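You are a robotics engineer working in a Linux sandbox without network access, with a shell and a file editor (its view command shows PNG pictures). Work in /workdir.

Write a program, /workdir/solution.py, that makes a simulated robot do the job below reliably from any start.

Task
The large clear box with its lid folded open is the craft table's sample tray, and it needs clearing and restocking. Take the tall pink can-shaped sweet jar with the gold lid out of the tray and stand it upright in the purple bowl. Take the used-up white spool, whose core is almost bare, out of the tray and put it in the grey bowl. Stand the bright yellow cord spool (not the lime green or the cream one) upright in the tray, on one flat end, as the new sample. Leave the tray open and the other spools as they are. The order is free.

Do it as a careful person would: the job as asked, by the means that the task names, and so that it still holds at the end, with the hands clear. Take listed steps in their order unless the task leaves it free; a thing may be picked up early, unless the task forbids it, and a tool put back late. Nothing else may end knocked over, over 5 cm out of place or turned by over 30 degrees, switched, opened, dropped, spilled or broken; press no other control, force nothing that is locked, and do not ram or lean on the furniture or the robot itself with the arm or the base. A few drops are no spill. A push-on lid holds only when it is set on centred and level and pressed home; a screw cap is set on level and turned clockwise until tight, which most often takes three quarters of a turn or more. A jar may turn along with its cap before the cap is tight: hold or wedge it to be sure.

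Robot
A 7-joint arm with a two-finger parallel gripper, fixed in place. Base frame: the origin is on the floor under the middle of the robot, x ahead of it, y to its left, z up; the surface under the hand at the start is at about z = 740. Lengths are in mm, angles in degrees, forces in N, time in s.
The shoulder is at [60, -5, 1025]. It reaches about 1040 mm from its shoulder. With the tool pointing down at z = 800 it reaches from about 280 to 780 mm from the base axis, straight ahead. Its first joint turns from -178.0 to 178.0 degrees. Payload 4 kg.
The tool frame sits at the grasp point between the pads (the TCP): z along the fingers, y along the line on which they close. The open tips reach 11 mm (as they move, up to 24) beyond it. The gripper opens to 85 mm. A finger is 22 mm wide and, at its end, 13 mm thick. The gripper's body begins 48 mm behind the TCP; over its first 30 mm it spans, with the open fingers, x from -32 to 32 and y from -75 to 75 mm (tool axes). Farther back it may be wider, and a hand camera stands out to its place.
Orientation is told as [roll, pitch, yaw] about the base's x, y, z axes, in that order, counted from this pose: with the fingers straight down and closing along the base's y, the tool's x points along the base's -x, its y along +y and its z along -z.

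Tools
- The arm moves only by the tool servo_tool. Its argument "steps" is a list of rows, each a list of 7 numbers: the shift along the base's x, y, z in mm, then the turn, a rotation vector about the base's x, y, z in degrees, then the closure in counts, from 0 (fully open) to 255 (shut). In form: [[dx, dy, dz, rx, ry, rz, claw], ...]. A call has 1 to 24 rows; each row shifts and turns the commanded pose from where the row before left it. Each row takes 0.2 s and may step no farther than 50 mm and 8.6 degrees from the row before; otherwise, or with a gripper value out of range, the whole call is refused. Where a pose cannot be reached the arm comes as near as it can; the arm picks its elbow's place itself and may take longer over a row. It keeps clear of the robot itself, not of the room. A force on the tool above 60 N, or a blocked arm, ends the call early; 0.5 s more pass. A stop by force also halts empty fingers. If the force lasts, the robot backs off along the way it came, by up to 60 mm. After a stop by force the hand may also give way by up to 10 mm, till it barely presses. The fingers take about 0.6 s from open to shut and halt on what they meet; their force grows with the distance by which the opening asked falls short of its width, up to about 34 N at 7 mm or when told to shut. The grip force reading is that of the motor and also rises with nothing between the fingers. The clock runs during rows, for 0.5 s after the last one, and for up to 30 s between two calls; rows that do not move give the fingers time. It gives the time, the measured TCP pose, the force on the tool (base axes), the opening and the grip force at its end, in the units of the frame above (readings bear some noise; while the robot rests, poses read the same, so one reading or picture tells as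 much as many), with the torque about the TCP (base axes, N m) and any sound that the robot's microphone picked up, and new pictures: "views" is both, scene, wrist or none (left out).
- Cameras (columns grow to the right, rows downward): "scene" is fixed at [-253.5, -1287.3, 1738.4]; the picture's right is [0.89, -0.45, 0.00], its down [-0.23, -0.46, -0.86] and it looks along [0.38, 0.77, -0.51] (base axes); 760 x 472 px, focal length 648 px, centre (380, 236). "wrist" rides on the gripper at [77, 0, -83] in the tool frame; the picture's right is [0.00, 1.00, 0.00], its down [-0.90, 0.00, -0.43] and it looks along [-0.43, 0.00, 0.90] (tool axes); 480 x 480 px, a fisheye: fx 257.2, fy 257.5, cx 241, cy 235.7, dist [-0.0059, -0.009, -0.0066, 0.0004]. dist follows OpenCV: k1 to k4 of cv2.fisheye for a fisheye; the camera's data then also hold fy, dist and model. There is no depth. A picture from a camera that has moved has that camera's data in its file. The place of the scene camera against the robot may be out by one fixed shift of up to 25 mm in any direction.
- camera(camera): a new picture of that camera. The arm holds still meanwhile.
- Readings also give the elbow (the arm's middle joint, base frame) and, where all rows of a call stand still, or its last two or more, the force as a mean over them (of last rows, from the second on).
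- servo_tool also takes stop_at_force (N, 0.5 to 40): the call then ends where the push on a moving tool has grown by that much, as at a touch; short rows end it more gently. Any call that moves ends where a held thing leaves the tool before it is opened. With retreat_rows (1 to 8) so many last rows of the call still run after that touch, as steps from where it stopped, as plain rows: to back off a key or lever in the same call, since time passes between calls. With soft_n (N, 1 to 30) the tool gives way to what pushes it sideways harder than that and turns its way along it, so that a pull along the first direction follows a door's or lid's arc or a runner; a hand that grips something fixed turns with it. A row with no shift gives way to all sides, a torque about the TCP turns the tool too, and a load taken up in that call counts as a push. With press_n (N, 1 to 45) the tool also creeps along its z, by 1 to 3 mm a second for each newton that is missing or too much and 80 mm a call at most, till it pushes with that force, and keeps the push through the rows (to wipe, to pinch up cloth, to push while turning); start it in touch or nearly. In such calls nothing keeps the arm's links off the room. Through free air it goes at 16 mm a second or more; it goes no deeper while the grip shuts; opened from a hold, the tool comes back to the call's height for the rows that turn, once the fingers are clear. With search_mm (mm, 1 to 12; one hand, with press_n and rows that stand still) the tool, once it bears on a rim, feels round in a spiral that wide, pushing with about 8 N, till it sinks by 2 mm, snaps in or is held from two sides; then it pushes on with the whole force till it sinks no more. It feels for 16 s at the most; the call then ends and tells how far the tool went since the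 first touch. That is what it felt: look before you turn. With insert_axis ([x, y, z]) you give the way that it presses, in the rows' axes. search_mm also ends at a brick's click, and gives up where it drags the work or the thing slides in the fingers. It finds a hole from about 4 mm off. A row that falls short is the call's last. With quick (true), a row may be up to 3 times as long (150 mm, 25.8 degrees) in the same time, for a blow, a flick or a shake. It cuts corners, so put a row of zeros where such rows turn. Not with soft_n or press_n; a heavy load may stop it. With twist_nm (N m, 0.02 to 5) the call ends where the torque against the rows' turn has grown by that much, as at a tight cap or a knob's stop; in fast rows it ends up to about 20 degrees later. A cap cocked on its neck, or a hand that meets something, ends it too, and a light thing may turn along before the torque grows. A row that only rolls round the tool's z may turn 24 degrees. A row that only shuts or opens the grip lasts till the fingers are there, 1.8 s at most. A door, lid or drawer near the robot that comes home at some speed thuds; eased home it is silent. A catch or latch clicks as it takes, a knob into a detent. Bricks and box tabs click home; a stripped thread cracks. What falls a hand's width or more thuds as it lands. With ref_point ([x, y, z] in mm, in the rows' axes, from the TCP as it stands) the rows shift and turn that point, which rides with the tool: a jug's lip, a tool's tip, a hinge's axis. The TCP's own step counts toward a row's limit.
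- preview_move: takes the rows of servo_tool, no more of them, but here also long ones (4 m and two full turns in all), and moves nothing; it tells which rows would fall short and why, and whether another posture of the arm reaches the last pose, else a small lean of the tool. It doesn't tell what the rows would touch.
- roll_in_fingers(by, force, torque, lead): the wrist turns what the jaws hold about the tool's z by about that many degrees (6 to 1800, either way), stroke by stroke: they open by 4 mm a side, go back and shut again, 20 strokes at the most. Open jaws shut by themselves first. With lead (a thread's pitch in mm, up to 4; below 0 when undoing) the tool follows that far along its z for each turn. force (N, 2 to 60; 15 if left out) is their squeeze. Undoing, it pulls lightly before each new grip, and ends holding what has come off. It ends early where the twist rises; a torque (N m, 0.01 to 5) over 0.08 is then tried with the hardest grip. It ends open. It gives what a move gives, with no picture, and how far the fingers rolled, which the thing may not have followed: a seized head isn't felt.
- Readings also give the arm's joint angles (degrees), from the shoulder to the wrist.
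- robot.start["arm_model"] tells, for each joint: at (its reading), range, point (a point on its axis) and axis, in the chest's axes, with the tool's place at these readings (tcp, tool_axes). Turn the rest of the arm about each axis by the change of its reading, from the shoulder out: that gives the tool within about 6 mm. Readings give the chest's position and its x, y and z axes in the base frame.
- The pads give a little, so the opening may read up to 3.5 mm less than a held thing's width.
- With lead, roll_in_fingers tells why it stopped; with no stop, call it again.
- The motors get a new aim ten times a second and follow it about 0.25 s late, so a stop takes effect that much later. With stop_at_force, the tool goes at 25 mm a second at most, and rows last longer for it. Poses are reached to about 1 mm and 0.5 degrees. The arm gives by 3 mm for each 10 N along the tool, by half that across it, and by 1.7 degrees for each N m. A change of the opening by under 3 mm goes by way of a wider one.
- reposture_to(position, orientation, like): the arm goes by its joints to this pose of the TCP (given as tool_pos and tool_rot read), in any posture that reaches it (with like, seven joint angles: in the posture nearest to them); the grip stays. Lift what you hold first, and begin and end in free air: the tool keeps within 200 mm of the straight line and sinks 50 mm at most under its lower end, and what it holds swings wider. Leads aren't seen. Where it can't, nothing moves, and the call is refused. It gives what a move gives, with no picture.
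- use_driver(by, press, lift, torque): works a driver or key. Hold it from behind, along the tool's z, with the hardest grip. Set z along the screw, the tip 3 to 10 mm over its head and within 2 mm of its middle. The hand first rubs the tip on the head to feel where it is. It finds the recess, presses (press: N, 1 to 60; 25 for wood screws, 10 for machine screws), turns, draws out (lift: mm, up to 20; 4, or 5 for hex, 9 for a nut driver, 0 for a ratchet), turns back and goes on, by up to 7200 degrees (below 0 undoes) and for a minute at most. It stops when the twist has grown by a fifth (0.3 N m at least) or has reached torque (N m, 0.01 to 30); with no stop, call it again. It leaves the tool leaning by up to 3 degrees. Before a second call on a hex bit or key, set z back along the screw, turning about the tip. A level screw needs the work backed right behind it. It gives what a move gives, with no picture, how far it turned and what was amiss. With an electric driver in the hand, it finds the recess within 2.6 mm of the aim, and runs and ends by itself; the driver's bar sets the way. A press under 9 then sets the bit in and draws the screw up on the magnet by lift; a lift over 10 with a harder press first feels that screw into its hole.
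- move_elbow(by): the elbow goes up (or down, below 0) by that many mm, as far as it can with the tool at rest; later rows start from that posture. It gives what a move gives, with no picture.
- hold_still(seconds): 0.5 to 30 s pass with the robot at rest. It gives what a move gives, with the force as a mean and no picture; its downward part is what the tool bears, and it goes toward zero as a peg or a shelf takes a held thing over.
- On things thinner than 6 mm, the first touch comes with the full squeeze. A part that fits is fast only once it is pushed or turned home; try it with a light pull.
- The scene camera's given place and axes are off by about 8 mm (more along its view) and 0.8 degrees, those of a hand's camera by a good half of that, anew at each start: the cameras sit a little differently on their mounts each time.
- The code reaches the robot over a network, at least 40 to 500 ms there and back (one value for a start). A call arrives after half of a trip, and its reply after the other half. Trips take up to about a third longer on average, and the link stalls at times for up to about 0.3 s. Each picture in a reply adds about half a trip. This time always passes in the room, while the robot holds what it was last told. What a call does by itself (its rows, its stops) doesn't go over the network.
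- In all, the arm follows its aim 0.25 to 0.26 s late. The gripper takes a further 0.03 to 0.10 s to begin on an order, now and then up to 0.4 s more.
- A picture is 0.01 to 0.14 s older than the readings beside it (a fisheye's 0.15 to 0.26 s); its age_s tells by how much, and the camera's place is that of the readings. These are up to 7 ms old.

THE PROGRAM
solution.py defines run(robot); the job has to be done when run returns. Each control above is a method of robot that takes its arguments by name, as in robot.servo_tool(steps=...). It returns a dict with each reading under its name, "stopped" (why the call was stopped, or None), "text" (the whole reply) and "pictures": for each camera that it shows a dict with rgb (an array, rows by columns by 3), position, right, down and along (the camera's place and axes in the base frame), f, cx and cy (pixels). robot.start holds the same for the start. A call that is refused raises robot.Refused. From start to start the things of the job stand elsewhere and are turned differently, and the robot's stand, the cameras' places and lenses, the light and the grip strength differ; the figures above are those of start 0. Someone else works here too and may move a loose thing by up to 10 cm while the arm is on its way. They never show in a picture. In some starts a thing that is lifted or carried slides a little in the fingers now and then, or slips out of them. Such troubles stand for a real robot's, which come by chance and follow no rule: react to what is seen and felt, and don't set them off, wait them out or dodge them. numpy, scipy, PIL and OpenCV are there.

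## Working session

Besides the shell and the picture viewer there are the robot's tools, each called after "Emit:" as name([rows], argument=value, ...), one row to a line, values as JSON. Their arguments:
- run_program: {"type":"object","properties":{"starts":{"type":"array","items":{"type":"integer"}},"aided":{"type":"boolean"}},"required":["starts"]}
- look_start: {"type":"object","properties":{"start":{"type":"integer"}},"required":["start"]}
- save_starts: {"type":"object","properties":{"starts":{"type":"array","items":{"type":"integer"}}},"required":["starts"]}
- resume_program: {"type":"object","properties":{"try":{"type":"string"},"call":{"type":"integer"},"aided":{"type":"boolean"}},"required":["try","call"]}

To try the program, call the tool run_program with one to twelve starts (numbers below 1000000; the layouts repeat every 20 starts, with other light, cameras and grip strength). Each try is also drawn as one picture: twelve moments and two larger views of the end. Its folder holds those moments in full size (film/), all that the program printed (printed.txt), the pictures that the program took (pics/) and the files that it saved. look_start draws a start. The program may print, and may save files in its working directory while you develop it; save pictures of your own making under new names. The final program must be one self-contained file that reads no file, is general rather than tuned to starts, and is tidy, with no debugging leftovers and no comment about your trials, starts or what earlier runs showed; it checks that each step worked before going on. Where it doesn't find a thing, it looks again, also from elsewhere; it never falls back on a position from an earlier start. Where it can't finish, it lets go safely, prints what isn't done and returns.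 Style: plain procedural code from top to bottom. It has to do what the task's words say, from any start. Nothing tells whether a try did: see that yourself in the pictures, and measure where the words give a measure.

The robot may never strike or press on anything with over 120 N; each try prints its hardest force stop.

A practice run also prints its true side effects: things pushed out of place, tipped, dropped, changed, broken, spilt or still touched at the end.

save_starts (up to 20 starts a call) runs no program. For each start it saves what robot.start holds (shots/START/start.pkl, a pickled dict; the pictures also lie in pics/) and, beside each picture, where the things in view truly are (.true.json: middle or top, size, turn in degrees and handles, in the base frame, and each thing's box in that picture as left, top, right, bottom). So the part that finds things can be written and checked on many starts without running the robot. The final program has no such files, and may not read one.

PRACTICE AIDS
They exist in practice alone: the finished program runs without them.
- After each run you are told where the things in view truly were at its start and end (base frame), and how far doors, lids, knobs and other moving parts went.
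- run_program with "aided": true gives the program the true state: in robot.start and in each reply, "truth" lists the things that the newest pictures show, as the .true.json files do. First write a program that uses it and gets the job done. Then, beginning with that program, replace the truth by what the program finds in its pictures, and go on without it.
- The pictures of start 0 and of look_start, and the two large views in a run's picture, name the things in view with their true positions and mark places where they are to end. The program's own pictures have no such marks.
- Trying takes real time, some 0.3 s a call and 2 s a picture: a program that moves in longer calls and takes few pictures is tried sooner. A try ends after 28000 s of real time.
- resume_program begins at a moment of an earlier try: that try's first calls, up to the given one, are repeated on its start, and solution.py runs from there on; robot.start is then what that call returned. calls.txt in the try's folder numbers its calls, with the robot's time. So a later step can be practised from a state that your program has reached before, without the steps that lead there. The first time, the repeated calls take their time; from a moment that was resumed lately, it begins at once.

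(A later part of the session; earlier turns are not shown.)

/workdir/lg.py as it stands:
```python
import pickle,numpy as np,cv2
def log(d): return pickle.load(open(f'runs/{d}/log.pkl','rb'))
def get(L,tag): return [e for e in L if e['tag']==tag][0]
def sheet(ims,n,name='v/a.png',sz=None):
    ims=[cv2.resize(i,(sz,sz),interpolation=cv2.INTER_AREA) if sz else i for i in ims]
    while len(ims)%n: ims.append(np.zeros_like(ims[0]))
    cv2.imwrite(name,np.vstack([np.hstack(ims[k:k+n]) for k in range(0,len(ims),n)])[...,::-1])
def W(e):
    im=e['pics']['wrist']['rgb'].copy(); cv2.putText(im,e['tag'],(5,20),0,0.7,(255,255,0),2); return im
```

View /workdir/v/a.png

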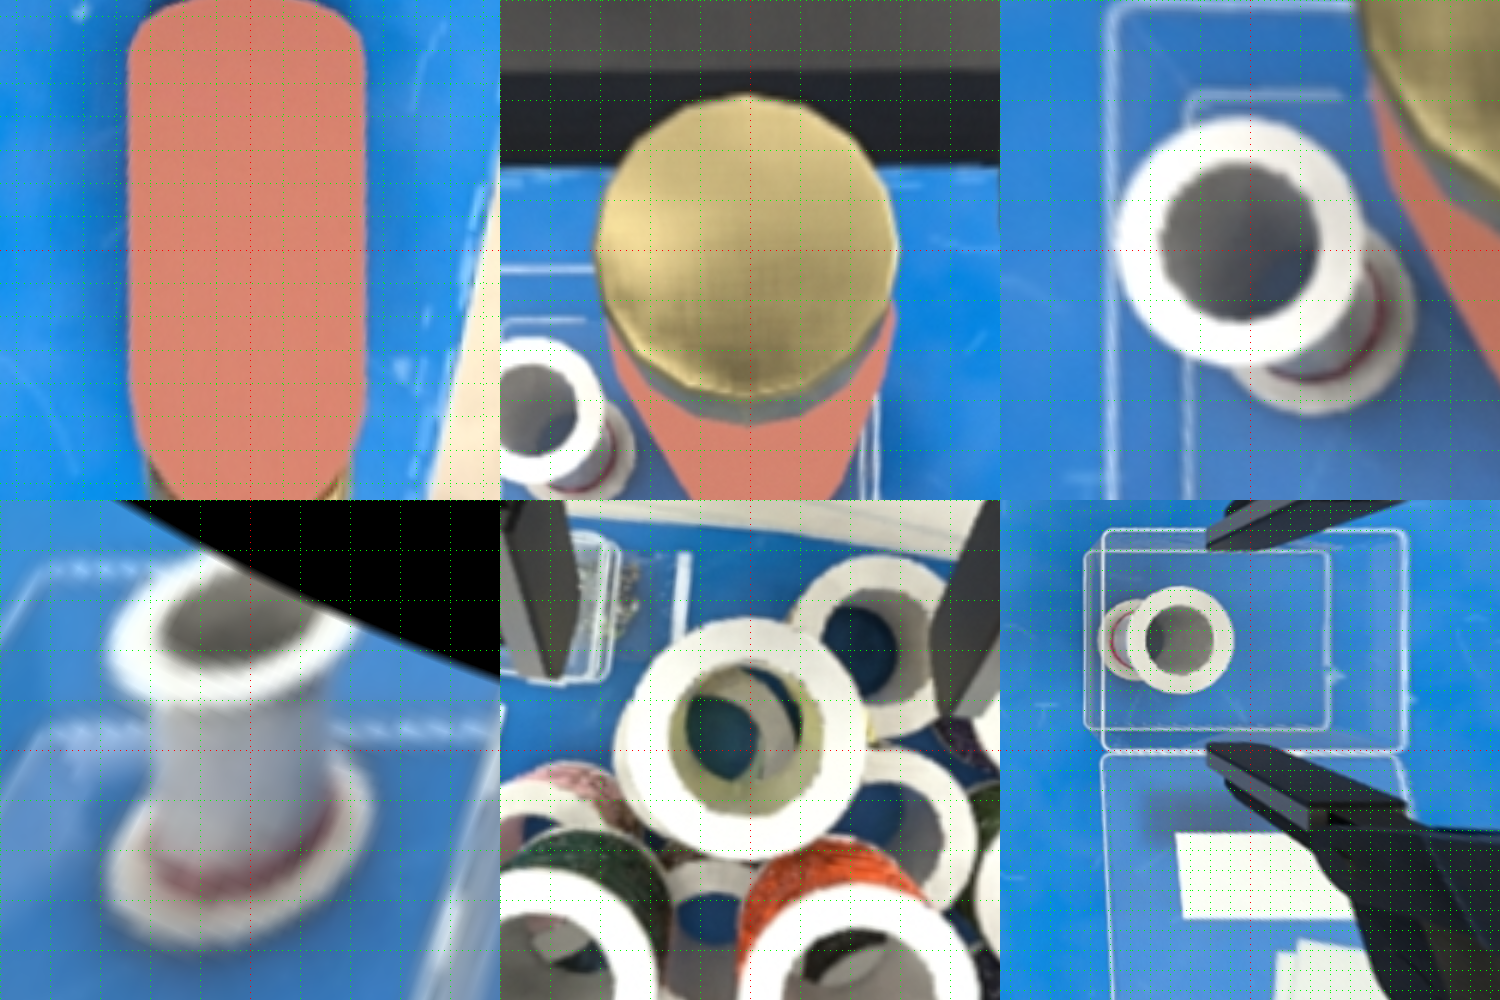

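```bash
cd /workdir && ls && cat dev.py && cat t_map.py && cat build.sh && cat debug_tail.py
```

```text
aided1.py
build.sh
common.py
debug_tail.py
dev.py
lg.py
lib0.py
pics
runs
shots
solution.py
src
start0
t_cal.py
t_col.py
t_fit.py
t_map.py
t_tray.py
tr.py
v
import glob,pickle,numpy as np,cv2
from lg import *
for f in sorted(glob.glob('/workdir/src/*.py')): exec(compile(open(f).read(),f,'exec'),globals())
def tr(e,name):
    t=e['r']['truth']
    if isinstance(t,dict): t=t['things']
    return [x for x in t if x['name']==name]
RUNS=['003_start0']+[f'004_start{i}' for i in range(1,11)]
def usecal(d):
    state['mount'],state['table']=pickle.load(open(f'/workdir/v/cal_{d}.pkl','rb'))
def plane(v,c,u,w,half,res=0.25,tick=10):
    t=np.arange(-half,half,res);a,b=np.meshgrid(t,t)
    im=from_above(v,'rgb',np.array(c,float)+a[...,None]*u+b[...,None]*w).copy()
    for k in np.arange(-(half//tick)*tick,half,tick):
        i=int((k+half)/res); col=(255,0,0) if k==0 else (0,255,0)
        im[i,::6]=col; im[::6,i]=col
    return im
class _R: start=pickle.load(open('/workdir/shots/0/start.pkl','rb'))
begin(_R)
from dev import *
import time
o=[]
for d in ['004_start7','004_start1']:
    L=log(d);begin(_R);usecal(d);print(state['links'],state['shoulder'])
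    views=[read_view(get(L,t)['pics']['wrist']) for t in ['start','v1','v2','v3','v4']]
    t=time.time();map_clutter(views);print(time.time()-t)
    new=views[1:];poses=state['poses'];middle=state['middle']
    for goal in (TRAY,PURPLE,GREY): print(remember(goal,find_goal(goal,new,middle,450 if goal is TRAY else 750)),time.time()-t)
    unmap(TRAY,poses['tray'])
    for thing in (JAR,USED): print(remember(thing,find_thing(thing,new,np.append(poses["tray"]["centre"][:2], state["table"] + thing["length"] / 2),120)),time.time()-t)
    print(remember(YELLOW,find_thing(YELLOW,new,np.append(middle[:2],state['table']+69),650)),time.time()-t)
    for thing in (JAR, USED, YELLOW, PURPLE, GREY):
        if thing['name'] in poses: unmap(thing,poses[thing['name']])
    g=level_grid([550,50],700,1.75,740)
    h=heights(g)
    o.append(cv2.applyColorMap(np.clip((h-740)*1.8,0,255).astype(np.uint8),cv2.COLORMAP_JET)[...,::-1])
sheet(o,2)
#!/bin/bash
# build.sh [final | extra files...]
cd /workdir
python3 - "$@" <<'P'
import sys,glob
parts=[open(f).read().strip('\n') for f in sorted(glob.glob('src/*.py'))]
s=parts[0]+'\n\n'+'\n\n\n'.join(parts[1:])+'\n'
if sys.argv[1:]!=['final']:
    s+=open('debug_tail.py').read()+''.join(open(f).read() for f in sys.argv[1:])
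open('solution.py','w').write(s)
compile(s,'solution.py','exec')
P


# ======== development only ========
import pickle, time, traceback
_LOG = []
_T = {}
def _say(*a):
    open('trace.txt', 'a').write(' '.join(map(str, a)) + '\n')
def _short(x):
    if isinstance(x, dict):
        if 'rgb' in x: return 'view'
        if 'parts' in x or 'half' in x: return x['name']
        return '{' + ' '.join(f'{k}={_short(v)}' for k, v in x.items() if k != 'way') + '}'
    if isinstance(x, np.ndarray):
        if x.shape == (3, 3): return 'rpy' + str(np.round(Rotation.from_matrix(x @ FINGERS_DOWN).as_euler('xyz', degrees=True)).astype(int).tolist())
        return str(np.round(x, 2 if np.abs(x).max(initial=0) <= 1 else 1).tolist()).replace(' ', '')
    if isinstance(x, (list, tuple)): return '(' + ','.join(_short(v) for v in x[:8]) + ')'
    if isinstance(x, (float, np.floating)): return f'{x:.2f}'
    return '' if isinstance(x, _Proxy) else str(x)
def _wrap(name):
    f = globals()[name]
    def g(*a, **k):
        t = time.process_time(); r = f(*a, **k)
        extra = ''
        if name == 'calibrate': extra = _short(state['mount']) + _short(state['table'])
        if name == 'check_load': extra = _short(a[0])
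        _say(f'  {name}', ' '.join(_short(x) for x in a if isinstance(x, dict) and 'name' in x), '->', _short(r), extra, f'[{time.process_time() - t:.1f}s]')
        return r
    globals()[name] = g
for _n in _WRAP if '_WRAP' in globals() else ('calibrate', 'find_thing', 'find_goal', 'has_moved', 'plan_grasp', 'plan_set_down', 'pick', 'place', 'put_aside', 'check_load', 'find_neighbours', 'is_in', 'free_spots', 'move_into', 'restore'):
    if _n in globals(): _wrap(_n)
class _Proxy:
    def __init__(s, robot): s._r = robot; s.start = robot.start; s.Refused = robot.Refused; s.n = 0; s._note('start', {}, robot.start)
    def _note(s, name, k, r):
        tt = ''
        tr = r.get('truth') or []
        if isinstance(tr, dict): tr = tr['things']
        seen = set()
        for t in tr:
            n = t['name']
            if n not in ('sealed fruit drop jar', 'used-up cord spool', 'cord spool', 'kit bowl', 'slop bowl', 'card box') or n in seen: continue
            seen.add(n)
            now = (t['centre'], t.get('tilt'))
            if n not in _T or np.linalg.norm(np.subtract(_T[n][0], now[0])) > 1.5 or abs(_T[n][1] - now[1]) > 3:
                tt += f" | {n.replace('sealed fruit drop ', '').replace(' cord spool', '')} {np.array(t['centre']).astype(int).tolist()} tilt {t.get('tilt')}"
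                _T[n] = now
        if r.get('pictures'): _LOG.append(dict(tag=str(s.n), r={a: b for a, b in r.items() if a != 'pictures'}, pics=r['pictures'], mount=np.array(state.get('mount', np.zeros(6))), table=state.get('table', 740.)))
        _say(s.n, name[:5], len(k.get('steps', [])), 'P' if r.get('pictures') else '-', f"t{r['time']}", np.round(r['tool_pos'], 1).tolist(), np.round(r['tool_rot']).astype(int).tolist(), 'j3', round(r['joint angles'][2]), 'j7', round(r['joint angles'][6]), 'Fz', r['wrist_force'][2], 'gap', r['finger_gap'], str(r['stopped'] or '')[:60], r.get('sound', ''), tt)
    def __getattr__(s, name):
        def f(**k):
            try: r = getattr(s._r, name)(**k)
            except s.Refused as e:
                s.n += 1; _say(s.n, name, 'REFUSED', e); raise
            s.n += 1; s._note(name, k, r); return r
        return f
_run = run
def run(robot):
    try: (_TEST if '_TEST' in globals() else _run)(_Proxy(robot))
    except Exception:
        _say(traceback.format_exc()); raise
    finally: pickle.dump(_LOG, open('log.pkl', 'wb'))
```

```bash
cd /workdir && for f in src/00* src/05* src/10* src/20* src/25*; do echo "#### $f"; cat $f; done
```

```text
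#### src/00_head.py
"""Clears the sample tray and restocks it.

The hand camera is first calibrated on marks on the table. Each thing is then found by fitting a
model of its shape to the pictures, gripped where the hand has most room, carried low, set down by
touch and looked at again. A thing that was moved or has slipped is found anew and, if it fell
over, stood up again. Lengths are in mm, angles in degrees.
"""
import itertools

import cv2
import numpy as np
from scipy.ndimage import distance_transform_edt, map_coordinates
from scipy.optimize import least_squares
from scipy.spatial.transform import Rotation

UP = np.array([0.0, 0.0, 1.0])
FINGERS_DOWN = np.diag([-1.0, 1.0, -1.0])
WIDEST = 85.0           # the gripper's full opening
HALO = 6.0              # the band beside a thing that should not show its colour
GOOD_MATCH = 0.5        # the least score at which a thing counts as found
CARRY_GAP = 15.0        # the room kept under a carried thing
TRAVEL_GAP = 22.0       # the room kept under the empty hand
MAP_HALF, MAP_STEP = 840.0, 6.0

# What is known of the robot and the table; filled in as the job goes on.
state = {}
#### src/05_things.py

# Round things as stacks of cylinders about their middle: (from, to, radius, side, ends).
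# "side" and "ends" name the colour layers that these faces show; "sign" is the layer searched for.
# "depths" are the distances below the top at which a standing thing may be gripped, the best first.
JAR = {"name": "sweet jar", "radius": 35.0, "length": 130.0, "bore": 0.0, "sign": "pink",
       "depths": (36, 29), "must_stand": True,
       "parts": [(-65, 44, 35, "pink", "pink"), (44, 52, 32.5, "pink", "pink"), (52, 65, 30, "brim", "gold")]}
USED = {"name": "used-up spool", "radius": 24.5, "length": 46.0, "bore": 15.7, "sign": "white",
        "depths": (9, 4), "must_stand": False,
        "parts": [(-23, -21, 24.5, "pale", "pale"), (-21, 21, 17.5, "pale", "pale"),
                  (21, 23, 24.5, "pale", "white")]}
YELLOW = {"name": "yellow spool", "radius": 24.5, "length": 46.0, "bore": 15.7, "sign": "yellow",
          "depths": (15, 12, 7), "must_stand": True,
          "parts": [(-23, -21, 24.5, "pale", "pale"), (-21, 21, 24, "yellow", "yellow"),
                    (21, 23, 24.5, "pale", "white")]}
PURPLE = {"name": "purple bowl", "radius": 69.0, "length": 51.0, "bore": 0.0, "sign": "purple", "floor": 4.0,
          "parts": [(-25.5, 0, 56, "purple", "purple"), (0, 21, 63, "purple", "purple"),
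                    (21, 25.5, 69, "purple", "purple")]}
GREY = {"name": "grey bowl", "radius": 69.0, "length": 61.0, "bore": 0.0, "sign": "grey", "floor": 4.0,
        "parts": [(-30.5, 0, 56, "grey", "grey"), (0, 26, 63, "grey", "grey"), (26, 30.5, 69, "grey", "grey")]}
# The tray in its own axes: x points from its middle to the hinge, beyond which the open lid lies.
TRAY = {"name": "tray", "half": np.array([54.5, 74.0]), "length": 36.0, "floor": 2.0, "lid_rise": 26.0,
        "label_at": 113.0, "label_half": np.array([21.0, 42.0])}
JOBS = ((JAR, PURPLE), (USED, GREY), (YELLOW, TRAY))


#### src/10_geom.py
# ---------------------------------------------------------------- geometry

def unit(v):
    v = np.asarray(v, float)
    return v / (np.linalg.norm(v, axis=-1, keepdims=True) + 1e-12)


def heading(degrees):
    a = np.radians(degrees)
    return np.array([np.cos(a), np.sin(a), 0.0])


def bearing(v):
    return np.degrees(np.arctan2(v[1], v[0]))


def wrap(degrees):
    return (degrees + 180.0) % 360.0 - 180.0


def angle_between(a, b):
    return np.degrees(np.arccos(np.clip(unit(a) @ unit(b), -1, 1)))


def turn(axis, degrees):
    return Rotation.from_rotvec(unit(axis) * degrees, degrees=True).as_matrix()


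def hand_frame(yaw, tilt=0.0):
    """Tool axes as columns. A positive tilt points the fingers toward the camera's side."""
    return turn(UP, yaw) @ turn([0, 1, 0], tilt) @ FINGERS_DOWN


def across(axis):
    """Two unit vectors square to each axis given."""
    helper = np.where(np.abs(axis[..., 2:]) < 0.7, UP, [1.0, 0.0, 0.0])
    u = unit(np.cross(helper, axis))
    return u, np.cross(axis, u)


def ramp(x, zero, one):
    return np.clip((x - zero) / (one - zero), 0, 1)


# ---------------------------------------------------------------- hand camera

def camera_pose(view, mount):
    """Place and axes (as columns) of the camera, corrected by the mount's six small errors."""
    axes = np.column_stack([view["right"], view["down"], view["along"]])
    fix = Rotation.from_rotvec(mount[3:6], degrees=True).as_matrix()
    return np.asarray(view["position"]) + axes @ mount[:3], axes @ fix


def lens_angle(view, theta):
    k, t = view["dist"], theta * theta
    return theta * (1 + t * (k[0] + t * (k[1] + t * (k[2] + t * k[3]))))


def project(view, points):
    """Pixel columns and rows of base-frame points."""
    place, axes = camera_pose(view, state["mount"])
    p = (np.asarray(points, np.float32) - place.astype(np.float32)) @ axes.astype(np.float32)
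    r = np.hypot(p[..., 0], p[..., 1]) + 1e-6
    scale = lens_angle(view, np.minimum(np.arctan2(r, p[..., 2]), 1.4)) / r
    return view["cx"] + view["f"] * scale * p[..., 0], view["cy"] + view["fy"] * scale * p[..., 1]


def pixel_rays(view, cols, rows):
    """Directions of pixels in the camera's own axes."""
    x, y = (cols - view["cx"]) / view["f"], (rows - view["cy"]) / view["fy"]
    seen = np.hypot(x, y) + 1e-9
    theta = seen.copy()
    for _ in range(8):
        theta += seen - lens_angle(view, theta)
    return np.stack([np.sin(theta) * x / seen, np.sin(theta) * y / seen, np.cos(theta)], -1)


def rays_to_level(view, rays, z, mount):
    place, axes = camera_pose(view, mount)
    d = rays @ axes.T
    return place + d * ((z - place[2]) / np.minimum(d[..., 2], -1e-3))[..., None]


def sample(image, cols, rows):
    shape = cols.shape
    cols, rows = (np.asarray(a, np.float32).reshape(-1, shape[-1]) for a in (cols, rows))
    return cv2.remap(image, cols, rows, cv2.INTER_LINEAR).reshape(shape + image.shape[2:])


def level_grid(middle, half, step, z):
    """Points of a level square; the first index runs along x, the second along y."""
    ticks = np.arange(-half, half + step / 2, step)
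    x, y = np.meshgrid(middle[0] + ticks, middle[1] + ticks, indexing="ij")
    return np.stack([x, y, np.full_like(x, z)], -1)


def from_above(view, layer, grid):
    return sample(view[layer], *project(view, grid))
#### src/20_calib.py
def hand_mask(view):
    """True where the picture shows the gripper or lies outside the lens."""
    rgb = cv2.GaussianBlur(view["rgb"], (0, 0), 1.0).astype(np.float32)
    rows, cols = np.indices(rgb.shape[:2])
    dark = (rgb.max(-1) < 85) & (rgb.max(-1) - rgb.min(-1) < 30) & (rows > view["cy"] + 10)
    dark |= np.hypot(cols - view["cx"], rows - view["cy"]) > 1.04 * view["f"]
    dark = cv2.morphologyEx(dark.astype(np.uint8), cv2.MORPH_OPEN, np.ones((5, 5), np.uint8))
    _, labels = cv2.connectedComponents(dark)
    hand = np.isin(labels, labels[-1][labels[-1] > 0]).astype(np.uint8)
    hand = cv2.morphologyEx(hand, cv2.MORPH_CLOSE, disc(7))
    return cv2.dilate(hand, disc(3)) > 0


def disc(radius):
    return cv2.getStructuringElement(cv2.MORPH_ELLIPSE, (2 * radius + 1, 2 * radius + 1))


def table_matches(views, middle, reach):
    """Pairs of camera rays that show the same mark on the table in two pictures."""
    step, half = 1.25, 14
    grid = level_grid(middle, 450, step, state["table"])
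    flat, usable = [], []
    for view in views:
        grey = from_above(view, "rgb", grid).astype(np.float32).mean(-1)
        flat.append(cv2.GaussianBlur(grey, (0, 0), 1.0))
        steep = unit(view["position"] - grid)[..., 2] > 0.62
        usable.append(cv2.erode((steep & (from_above(view, "seen", grid) > 0.99)).astype(np.uint8),
                                disc(half + 4)))
    pairs, edge = [], half + reach + 1
    for i, j in itertools.combinations(range(len(views)), 2):
        both = np.zeros_like(usable[i])
        both[edge:-edge, edge:-edge] = (usable[i] & usable[j])[edge:-edge, edge:-edge]
        corners = cv2.goodFeaturesToTrack(flat[i], 220, 0.002, 14, mask=both, blockSize=9)
        here, there = [], []
        for c, r in ([] if corners is None else corners[:, 0].astype(int)):
            patch = flat[i][r - half:r + half + 1, c - half:c + half + 1]
            window = flat[j][r - edge:r + edge + 1, c - edge:c + edge + 1]
            fit = cv2.matchTemplate(window, patch, cv2.TM_CCOEFF_NORMED)
            a, b = np.unravel_index(fit.argmax(), fit.shape)
            if fit[a, b] < 0.85 or min(a, b) == 0 or max(a, b) == len(fit) - 1:
                continue
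            shift = [a + peak_offset(*fit[a - 1:a + 2, b]), b + peak_offset(*fit[a, b - 1:b + 2])]
            here.append(grid[r, c])
            there.append(grid[r, c] + np.append(np.array(shift) - reach - 1, 0) * step)
        if len(here) >= 5:
            pairs.append([(view, pixel_rays(view, *project(view, np.array(points))))
                          for view, points in ((views[i], here), (views[j], there))])
    return pairs


def peak_offset(before, at, after):
    return 0.5 * (before - after) / min(before - 2 * at + after, -1e-6)


def calibrate(views, middle):
    """Finds the camera's true seat on the hand and the table's height from marks on the table.
    Returns how many marks agree."""
    table_guess, agree = state["table"], 0
    for reach, scales in ((22, (4.0, 1.5)), (5, (0.6, 0.4))):
        pairs = table_matches(views, middle, reach)
        if not pairs:
            return 0

        def misses(x):
            return np.concatenate([(rays_to_level(*a, x[6], x) - rays_to_level(*b, x[6], x))[:, :2]
                                   for a, b in pairs])

        def residuals(x):
            return np.concatenate([misses(x).ravel(), x[:3] / 15, x[3:6] / 1.5, [(x[6] - table_guess) / 15]])

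        x = np.append(state["mount"], state["table"])
        for scale in scales:
            x = least_squares(residuals, x, loss="cauchy", f_scale=scale, diff_step=None).x
        state["mount"], state["table"] = x[:6], x[6]
        agree = int((np.linalg.norm(misses(x), axis=1) < 1.0).sum())
    return agree
#### src/25_layers.py
def band(x, a, b, c, d):
    return np.minimum(ramp(x, a, b), ramp(x, d, c))


def read_view(picture):
    """Adds to a picture the colour layers (0 to 1) that the search works on."""
    view = dict(picture)
    rgb = cv2.GaussianBlur(view["rgb"].astype(np.float32) / 255, (0, 0), 0.7)
    hue, sat, value = cv2.split(cv2.cvtColor(rgb, cv2.COLOR_RGB2HSV))
    red = rgb[..., 0]
    brightest = cv2.GaussianBlur(cv2.dilate(rgb.min(-1), disc(22)), (0, 0), 5)
    lit = ramp(value, 0.15, 0.27)
    view["seen"] = (~hand_mask(view)).astype(np.float32)
    view["blue"] = band(hue, 190, 200, 225, 235) * ramp(sat, 0.4, 0.55) * lit
    view["pink"] = band(hue, 0, 6, 19, 25) * band(sat, 0.27, 0.38, 0.58, 0.68) * ramp(value, 0.35, 0.5)
    view["yellow"] = band(hue, 41, 46, 58, 63) * ramp(sat, 0.42, 0.55) * ramp(value, 0.25, 0.4)
    view["purple"] = band(hue, 243, 258, 290, 305) * ramp(sat, 0.2, 0.3) * lit
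    view["pale"] = ramp(sat, 0.48, 0.28) * lit * (1 - view["pink"])
    view["grey"] = ramp(sat, 0.4, 0.2) * lit * ramp(value, 0.97, 0.87)
    view["white"] = ramp(sat, 0.42, 0.2) * ramp(red / (brightest + 1e-3), 0.62, 0.88) * ramp(red, 0.45, 0.6)
    view["bore"] = 1 - view["white"]
    view["gold"] = np.maximum(band(hue, 26, 36, 62, 80) * band(sat, 0.06, 0.14, 0.55, 0.65) * lit,
                              ramp(rgb.min(-1), 0.8, 0.9) * ramp(red, 0.95, 0.99))
    view["brim"] = (1 - view["pink"]) * (1 - view["blue"]) * (1 - view["purple"])
    view["cover"] = cv2.dilate(np.maximum(view["pink"], view["gold"] * ramp(sat, 0.2, 0.3)), disc(2))
    view["line"] = ramp(cv2.morphologyEx(red, cv2.MORPH_TOPHAT, disc(5)), 0.04, 0.4)
    return view
```

```bash
cd /workdir && for f in src/30* src/35* src/40*; do echo "#### $f"; cat $f; done
```

```text
#### src/30_cast.py
# ---------------------------------------------------------------- finding round things

def cast(thing, place, rays, centres, axes):
    """What each ray meets, for many poses of the thing at once: 0 for nothing, 1 for the halo
    just beside the thing, 2 for its bore, then two numbers for each part (its side, its ends)."""
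    offset, axes = (place - centres).astype(np.float32), axes.astype(np.float32)
    height = (offset * axes).sum(-1, keepdims=True)
    climb = axes @ rays.T
    climb[np.abs(climb) < 1e-4] = 1e-4
    flat = np.maximum(1 - climb * climb, 1e-6)
    nearest = (height * climb - offset @ rays.T) / flat
    miss = (offset * offset).sum(-1, keepdims=True) - height * height - flat * nearest * nearest

    def meet(low, high, radius):
        chord = np.sqrt(np.maximum(np.float32(radius * radius) - miss, 0) / flat)
        a, b = (np.float32(low) - height) / climb, (np.float32(high) - height) / climb
        by_side, by_end = nearest - chord, np.minimum(a, b)
        enter = np.maximum(by_side, by_end)
        return enter < np.minimum(nearest + chord, np.maximum(a, b)), enter, by_end > by_side

    end = thing["length"] / 2 + HALO
    label = meet(-end, end, thing["radius"] + HALO)[0].astype(np.uint8)
    depth = np.full(climb.shape, np.inf, np.float32)
    for i, part in enumerate(thing["parts"]):
        hit, enter, on_end = meet(*part[:3])
        hit &= enter < depth
        np.copyto(depth, enter, where=hit)
        np.copyto(label, np.uint8(3 + 2 * i) + on_end, where=hit)
    if thing["bore"]:
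        label[miss + flat * (depth - nearest) ** 2 < thing["bore"] ** 2] = 2
    return label


def face_layers(thing):
    return ["bore"] + [name for part in thing["parts"] for name in part[3:]]


def evidence(thing, view, centre, slack, count):
    """About count rays around a place, and how well each one's colour suits each face of the thing."""
    place, axes = camera_pose(view, state["mount"])
    sight = centre - place
    size = np.hypot(thing["radius"], thing["length"] / 2) + HALO + slack
    cone = np.arcsin(min(size / np.linalg.norm(sight), 0.9))
    k = np.arange(count) + 0.5
    off, around = cone * np.sqrt(k / count), k * 2.399963
    u, v = across(unit(sight))
    rays = (np.cos(off)[:, None] * unit(sight)
            + np.sin(off)[:, None] * (np.cos(around)[:, None] * u + np.sin(around)[:, None] * v))
    cols, rows = project(view, place + 300 * rays)
    seen = sample(view["seen"], cols, rows)
    if thing in (PURPLE, GREY):
        seen *= 1 - sample(view["cover"], cols, rows)
    colour = {name: sample(view[name], cols, rows) for name in {thing["sign"], *face_layers(thing)}}
    table = [0 * seen, 0.3 * (1 - 2 * colour[thing["sign"]])] + [2 * colour[n] - 1 for n in face_layers(thing)]
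    return place, rays.astype(np.float32), np.array(table) * seen, seen


def overlap(thing, proofs, centres, axes):
    """The share of rays that speak for each pose, less the share that speak against it."""
    total = np.zeros(len(centres))
    for place, rays, table, _ in proofs:
        columns, batch = np.arange(len(rays)), max(1, 40000 // len(rays))
        for i in range(0, len(centres), batch):
            label = cast(thing, place, rays, centres[i:i + batch], axes[i:i + batch])
            total[i:i + batch] += table[label, columns].mean(1)
    return total


def match(thing, views, centre, axis):
    """How well a pose suits the pictures, from -1 to 1; the worst kind of face counts most."""
    names = np.array(["", "halo"] + face_layers(thing))
    agree, area = np.zeros(len(names)), np.zeros(len(names))
    whole = 1e-6
    for view in views:
        place, rays, table, seen = evidence(thing, view, centre, 0, 3000)
        label = cast(thing, place, rays, centre[None], axis[None])[0]
        agree += np.bincount(label, table[label, np.arange(len(rays))], len(names))
        area += np.bincount(label, seen, len(names))
        whole += (label > 1).sum()
    if area[2:].sum() < 0.25 * whole:
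        return -1.0
    agree[1] /= 0.3
    means = [agree[names == n].sum() / area[names == n].sum()
             for n in sorted(set(names[1:])) if area[names == n].sum() > 0.1 * area[2:].sum()]
    return 0.5 * (min(means) + np.mean(means))


def fit(thing, views, centre, axis, shifts, tilts=(), rays=2500, rounds=14, crowd=48):
    """The pose that suits the pictures best, searched along the given shifts (mm)
    and tilts (rotation vectors, degrees) by drawing poses about the best so far."""
    shifts, tilts = np.reshape(shifts, (-1, 3)), np.reshape(tilts, (-1, 3))
    slack = 1.5 * np.linalg.norm(shifts, axis=1).max()
    proofs = [evidence(thing, view, centre, slack, rays) for view in views]
    size = len(shifts) + len(tilts)
    mean, spread = np.zeros(size), np.eye(size)
    draw = np.random.default_rng(0)

    def poses(x):
        lean = Rotation.from_rotvec(x[:, len(shifts):] @ tilts, degrees=True)
        return centre + x[:, :len(shifts)] @ shifts, lean.apply(np.array(axis, float))

    for _ in range(rounds):
        x = draw.multivariate_normal(mean, spread, crowd)
        best = x[np.argsort(-overlap(thing, proofs, *poses(x)))[:crowd // 5]]
        spread = 0.3 * spread + 0.7 * (best - mean).T @ (best - mean) / len(best)
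        mean = best.mean(0)
    centres, axes = poses(mean[None])
    return centres[0], axes[0]


def blobs(thing, views, near, reach, z, count):
    """Places within reach of near where the pictures show a patch of the thing's colour and size."""
    step = 3.0
    grid = level_grid(near, reach + 2 * thing["radius"], step, z)
    size = thing["radius"] / step
    total, weight = 0.0, 0.3
    for view in views:
        seen = from_above(view, "seen", grid)
        colour = from_above(view, thing["sign"], grid) * seen
        inner, outer, there = (cv2.GaussianBlur(a, (0, 0), s * size)
                               for a, s in ((colour, 0.65), (colour, 1.5), (seen, 0.65)))
        total, weight = total + inner - outer, weight + there
    score = (total / weight * (np.linalg.norm(grid[..., :2] - near[:2], axis=-1) <= reach)).astype(np.float32)
    peaks = (score > 0.02) & (score == cv2.dilate(score, disc(int(0.8 * size))))
    return grid[peaks][np.argsort(-score[peaks])[:count]]


def scored(thing, views, centre, axis):
    return {"centre": centre, "axis": axis, "match": match(thing, views, centre, axis)}


def best_of(poses):
    return max(poses, key=lambda pose: pose["match"])


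def find_standing(thing, views, seeds, free_height):
    """The best pose of the thing standing upright at or near one of the seeds."""
    shifts = np.eye(3)[:3 if free_height else 2]
    rough = best_of(scored(thing, views, *fit(thing, views, seed, UP, shifts * 0.45 * thing["radius"],
                                              rays=1200, rounds=8)) for seed in seeds)
    return scored(thing, views, *fit(thing, views, rough["centre"], UP, shifts * 2.5, rays=6000, rounds=9))


def refine_leaning(thing, views, pose, spread=8.0):
    centre, axis = fit(thing, views, pose["centre"], pose["axis"], np.eye(3) * 0.4 * spread,
                       np.array(across(pose["axis"])) * spread, rays=3500, rounds=14, crowd=60)
    return scored(thing, views, centre, axis)


def find_leaning(thing, views, seeds):
    """The best pose of the thing lying or leaning at or near one of the seeds."""
    axes = [turn(heading(way), lean) @ UP for lean in (40, 85) for way in range(0, 360, 45)]
    rough = [scored(thing, views, *fit(thing, views, seed, axis, np.eye(3) * 0.35 * thing["radius"],
                                       np.array(across(axis)) * 15, rays=700, rounds=7, crowd=35))
             for seed in seeds for axis in axes]
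    rough.sort(key=lambda pose: -pose["match"])
    return best_of(refine_leaning(thing, views, pose) for pose in rough[:3])


def find_thing(thing, views, near, reach):
    """The thing's pose within reach of a place, however it stands or lies, or None."""
    levels = {round(near[2]), round(state["table"] + thing["radius"])}
    seeds = [seed for z in sorted(levels) for seed in blobs(thing, views, near, reach, z, 3 + int(reach / 150))]
    if thing is USED:
        seeds = [seed for seed in seeds if map_value("clutter", seed[None])[0] < state["table"] + 20]
    if not seeds:
        return None
    pose = find_standing(thing, views, seeds, True)
    leaning = refine_leaning(thing, views, pose)
    if max(pose["match"], leaning["match"]) < 0.7:
        leaning = best_of([leaning, find_leaning(thing, views, seeds)])
    if leaning["match"] > pose["match"] + 0.05 and angle_between(leaning["axis"], UP) > 8:
        pose = leaning
    if thing is not JAR and pose["axis"][2] < 0:
        pose["axis"] = -pose["axis"]
    return pose if pose["match"] > GOOD_MATCH else None


def find_goal(goal, views, near, reach):
    """The pose of a bowl or of the tray within reach of a place, or None."""
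    if goal is TRAY:
        pose = find_tray(views, near, reach)
    else:
        near = np.append(near[:2], state["table"] + goal["length"] / 2)
        pose = find_standing(goal, views, [near, *blobs(goal, views, near, reach, near[2], 5)], False)
    return pose if pose["match"] > GOOD_MATCH else None


def hide(view, thing, pose):
    """A copy of the view in which the thing's own pixels count as unseen."""
    place, axes = camera_pose(view, state["mount"])
    rows, cols = np.indices(view["seen"].shape)
    rays = (pixel_rays(view, cols.ravel(), rows.ravel()) @ axes.T).astype(np.float32)
    label = cast(thing, place, rays, pose["centre"][None], pose["axis"][None])[0]
    covered = ((label > 1) & (rays @ (pose["centre"] - place) > 0)).reshape(rows.shape).astype(np.uint8)
    return dict(view, seen=view["seen"] * (cv2.dilate(covered, disc(4)) == 0))
#### src/35_tray.py
# ---------------------------------------------------------------- finding the tray

def tray_axes(points, tray):
    """Level coordinates of points in the tray's own axes."""
    return ((points - tray["centre"]) @ turn(UP, tray["yaw"]))[..., :2]


def box_distance(xy, half):
    """Distance from the outline of a rectangle about the origin; below zero inside."""
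    d = np.abs(xy) - half
    return np.linalg.norm(np.maximum(d, 0), axis=-1) + np.minimum(d.max(-1), 0)


def find_tray(views, near, reach):
    """The tray's middle and turn, from the bright outline of its rim and the label on its lid."""
    z, step, span = state["table"] + TRAY["length"], 2.0, 170.0
    grid = level_grid(near, reach + span, step, z)
    seen = [from_above(view, "seen", grid) for view in views]
    line, white = (sum(from_above(view, layer, grid) * s for view, s in zip(views, seen)) / (sum(seen) + 0.05)
                   for layer in ("line", "white"))
    line = cv2.GaussianBlur(line, (0, 0), 1.2)
    patch = level_grid([0, 0], span, step, 0.0)
    best = (-np.inf, None, None)
    for yaw in range(0, 360, 4):
        xy = tray_axes(patch, {"centre": np.zeros(3), "yaw": yaw})
        rim = np.abs(box_distance(xy, TRAY["half"]))
        label = box_distance(xy - [TRAY["label_at"], 0], TRAY["label_half"])
        score = 0.0
        for image, on, off in ((2 * line, rim < 1.5, np.abs(rim - 9) < 3), (white, label < -3, np.abs(label - 14) < 7)):
            score += cv2.matchTemplate(image, (on / on.sum() - off / off.sum()).astype(np.float32), cv2.TM_CCORR)
        i, j = np.unravel_index(score.argmax(), score.shape)
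        if score[i, j] > best[0]:
            best = (score[i, j], grid[i + len(patch) // 2, j + len(patch) // 2], yaw)

    along = np.linspace(-0.9, 0.9, 40)
    outline = np.concatenate([np.column_stack(side) for s in (-1, 1)
                              for side in ((along, s + 0 * along), (s + 0 * along, along))]) * TRAY["half"]
    outline = np.column_stack([outline, 0 * outline[:, 0]])
    close = level_grid(best[1], 110, 1.0, z)
    seen = [from_above(view, "seen", close) for view in views]
    line = sum(from_above(view, "line", close) * s for view, s in zip(views, seen)) / (sum(seen) + 0.05)
    line = cv2.GaussianBlur(line, (0, 0), 1.2)
    shifts = level_grid([0, 0], 7, 0.5, 0.0).reshape(-1, 1, 3)
    fine = (-np.inf, None, None)
    for yaw in best[2] + np.arange(-5, 5.1, 0.5):
        points = outline @ turn(UP, yaw).T + shifts + 110
        score = sample(line, points[..., 1], points[..., 0]).mean(1)
        if score.max() > fine[0]:
            fine = (score.max(), best[1] + shifts[score.argmax(), 0], yaw)
    return {"centre": fine[1] - UP * TRAY["length"] / 2, "yaw": wrap(fine[2]), "match": min(best[0], 4 * fine[0])}
#### src/40_map.py
# ---------------------------------------------------------------- what stands on the table

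def map_value(name, points):
    index = (points[..., :2] - state["middle"][:2] + MAP_HALF) / MAP_STEP
    return map_coordinates(state[name], np.moveaxis(index, -1, 0), order=1, mode="nearest")


def map_clutter(views):
    """Maps how high things may stand: space is free where some picture shows the table top
    or a sheet of paper behind it."""
    grid = level_grid(state["middle"], MAP_HALF, MAP_STEP, state["table"])
    floors = []
    for view in views:
        seen = from_above(view, "seen", grid) > 0.99
        paper = cv2.morphologyEx((from_above(view, "white", grid) > 0.5).astype(np.uint8), cv2.MORPH_CLOSE, disc(2))
        paper = cv2.morphologyEx(paper, cv2.MORPH_OPEN, disc(5)) > 0
        floor = ((from_above(view, "blue", grid) > 0.5) | paper).astype(np.uint8)
        floors.append((cv2.morphologyEx(floor, cv2.MORPH_CLOSE, np.ones((2, 2), np.uint8)) > 0) & seen)
    solid = np.ones(grid.shape[:2], bool)
    state["clutter"] = np.full(grid.shape[:2], state["table"])
    for rise in range(0, 140, 10):
        solid = cv2.dilate(solid.astype(np.uint8), disc(1)) > 0
        for view, floor in zip(views, floors):
            place = camera_pose(view, state["mount"])[0]
            stretch = (place[2] - state["table"]) / (place[2] - state["table"] - rise)
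            index = (place + (grid - place) * stretch - grid[0, 0]) / MAP_STEP
            solid &= sample(floor.astype(np.float32), index[..., 1], index[..., 0]) < 0.9
        state["clutter"][solid] = state["table"] + rise + 10
    state["bare"] = np.max([from_above(view, "blue", grid) * from_above(view, "seen", grid) for view in views], 0)


def unmap(thing, pose):
    """Takes a thing with a model of its own out of the clutter map."""
    grid = level_grid(state["middle"], MAP_HALF, MAP_STEP, 0.0)
    if thing is TRAY:
        inside = box_distance(tray_axes(grid, pose) - [TRAY["half"][0], 0], TRAY["half"] * [2, 1]) < 25
        level = state["table"]
    else:
        inside = np.linalg.norm(grid[..., :2] - pose["centre"][:2], axis=-1) < thing["radius"] + 45
        level = pose["centre"][2] - thing["length"] / 2
        level = level if level > state["table"] + 20 else state["table"]
    state["clutter"][inside] = np.minimum(state["clutter"][inside], level)
    if level == state["table"]:
        state["bare"][inside & (level_distance(grid, pose["centre"]) < 50)] = 1.0


def level_distance(a, b):
    return np.linalg.norm((a - b)[..., :2], axis=-1)


def find_neighbours(views, pose):
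    """The middles of the other spools that stand at the yellow one's level, by their white rings."""
    grid = level_grid(pose["centre"], 130, 1.0, pose["centre"][2] + YELLOW["length"] / 2)
    radius = np.linalg.norm(level_grid([0, 0], 26, 1.0, 0.0), axis=-1)
    ring, bore = np.abs(radius - (YELLOW["radius"] + YELLOW["bore"]) / 2) < 3.5, np.abs(radius - 12) < 2.5
    pattern = (ring / ring.sum() - bore / bore.sum()).astype(np.float32)
    score = np.min([cv2.filter2D(from_above(view, "white", grid), -1, pattern) for view in views], 0)
    peaks = (score > 0.5) & (score == cv2.dilate(score, disc(20))) & (level_distance(grid, pose["centre"]) > 40)
    return grid[peaks] - UP * YELLOW["length"] / 2


def cylinder_top(thing, pose, grid):
    """The height of a round thing over each point of a grid, taken generously."""
    axis, radius = pose["axis"], thing["radius"]
    top = np.full(grid.shape[:2], -np.inf)
    lean = np.hypot(axis[0], axis[1])
    end = thing["length"] / 2 - 0.5 * radius * lean
    for along in np.linspace(-end, end, 2 if lean < 0.05 else 12):
        centre = pose["centre"] + along * axis
        inside = level_distance(grid, centre) < radius
        top[inside] = np.maximum(top[inside], centre[2] + radius * lean)
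    return top


def heights(grid, without=None):
    """The height of whatever stands at each point of a grid."""
    table, poses = state["table"], state["poses"]
    top = map_value("clutter", grid)
    for centre in state["neighbours"]:
        top = np.maximum(top, cylinder_top(YELLOW, {"centre": centre, "axis": UP}, grid))
    for thing, goal in JOBS:
        if thing is not without and thing["name"] in poses:
            top = np.maximum(top, cylinder_top(thing, poses[thing["name"]], grid))
        if goal["name"] not in poses:
            continue
        if goal is TRAY:
            xy, half = tray_axes(grid, poses["tray"]), TRAY["half"]
            wall = np.where(np.abs(box_distance(xy, half)) < 2, TRAY["length"], 0)
            lid = np.where(box_distance(xy - [2 * half[0] + 2, 0], half) < 2,
                           TRAY["length"] + TRAY["lid_rise"] * (0.25 + 0.75 * ramp(xy[..., 0], half[0], 3 * half[0])), 0)
            top = np.maximum(top, table + np.maximum(wall, lid))
        else:
            out = level_distance(grid, poses[goal["name"]]["centre"]) / goal["radius"]
            top = np.maximum(top, table + goal["length"] * ramp(out, 0.72, 0.95) * (out < 1.02))
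    return top


def room_near(centre, without):
    """Returns a function that tells how far points near a place are from anything solid."""
    step, half = 2.5, 190.0
    grid = level_grid(centre, half, step, 0.0)
    levels = state["table"] + np.arange(0, 190, step)
    distance = distance_transform_edt(levels > heights(grid, without)[..., None] + step / 2) * step
    distance = np.where(distance > 0, distance - step / 4, (levels - heights(grid, without)[..., None]).clip(-8, 0))
    corner = grid[0, 0] + UP * state["table"]
    return lambda points: map_coordinates(distance, np.moveaxis((points - corner) / step, -1, 0),
                                          order=1, mode="nearest")
```

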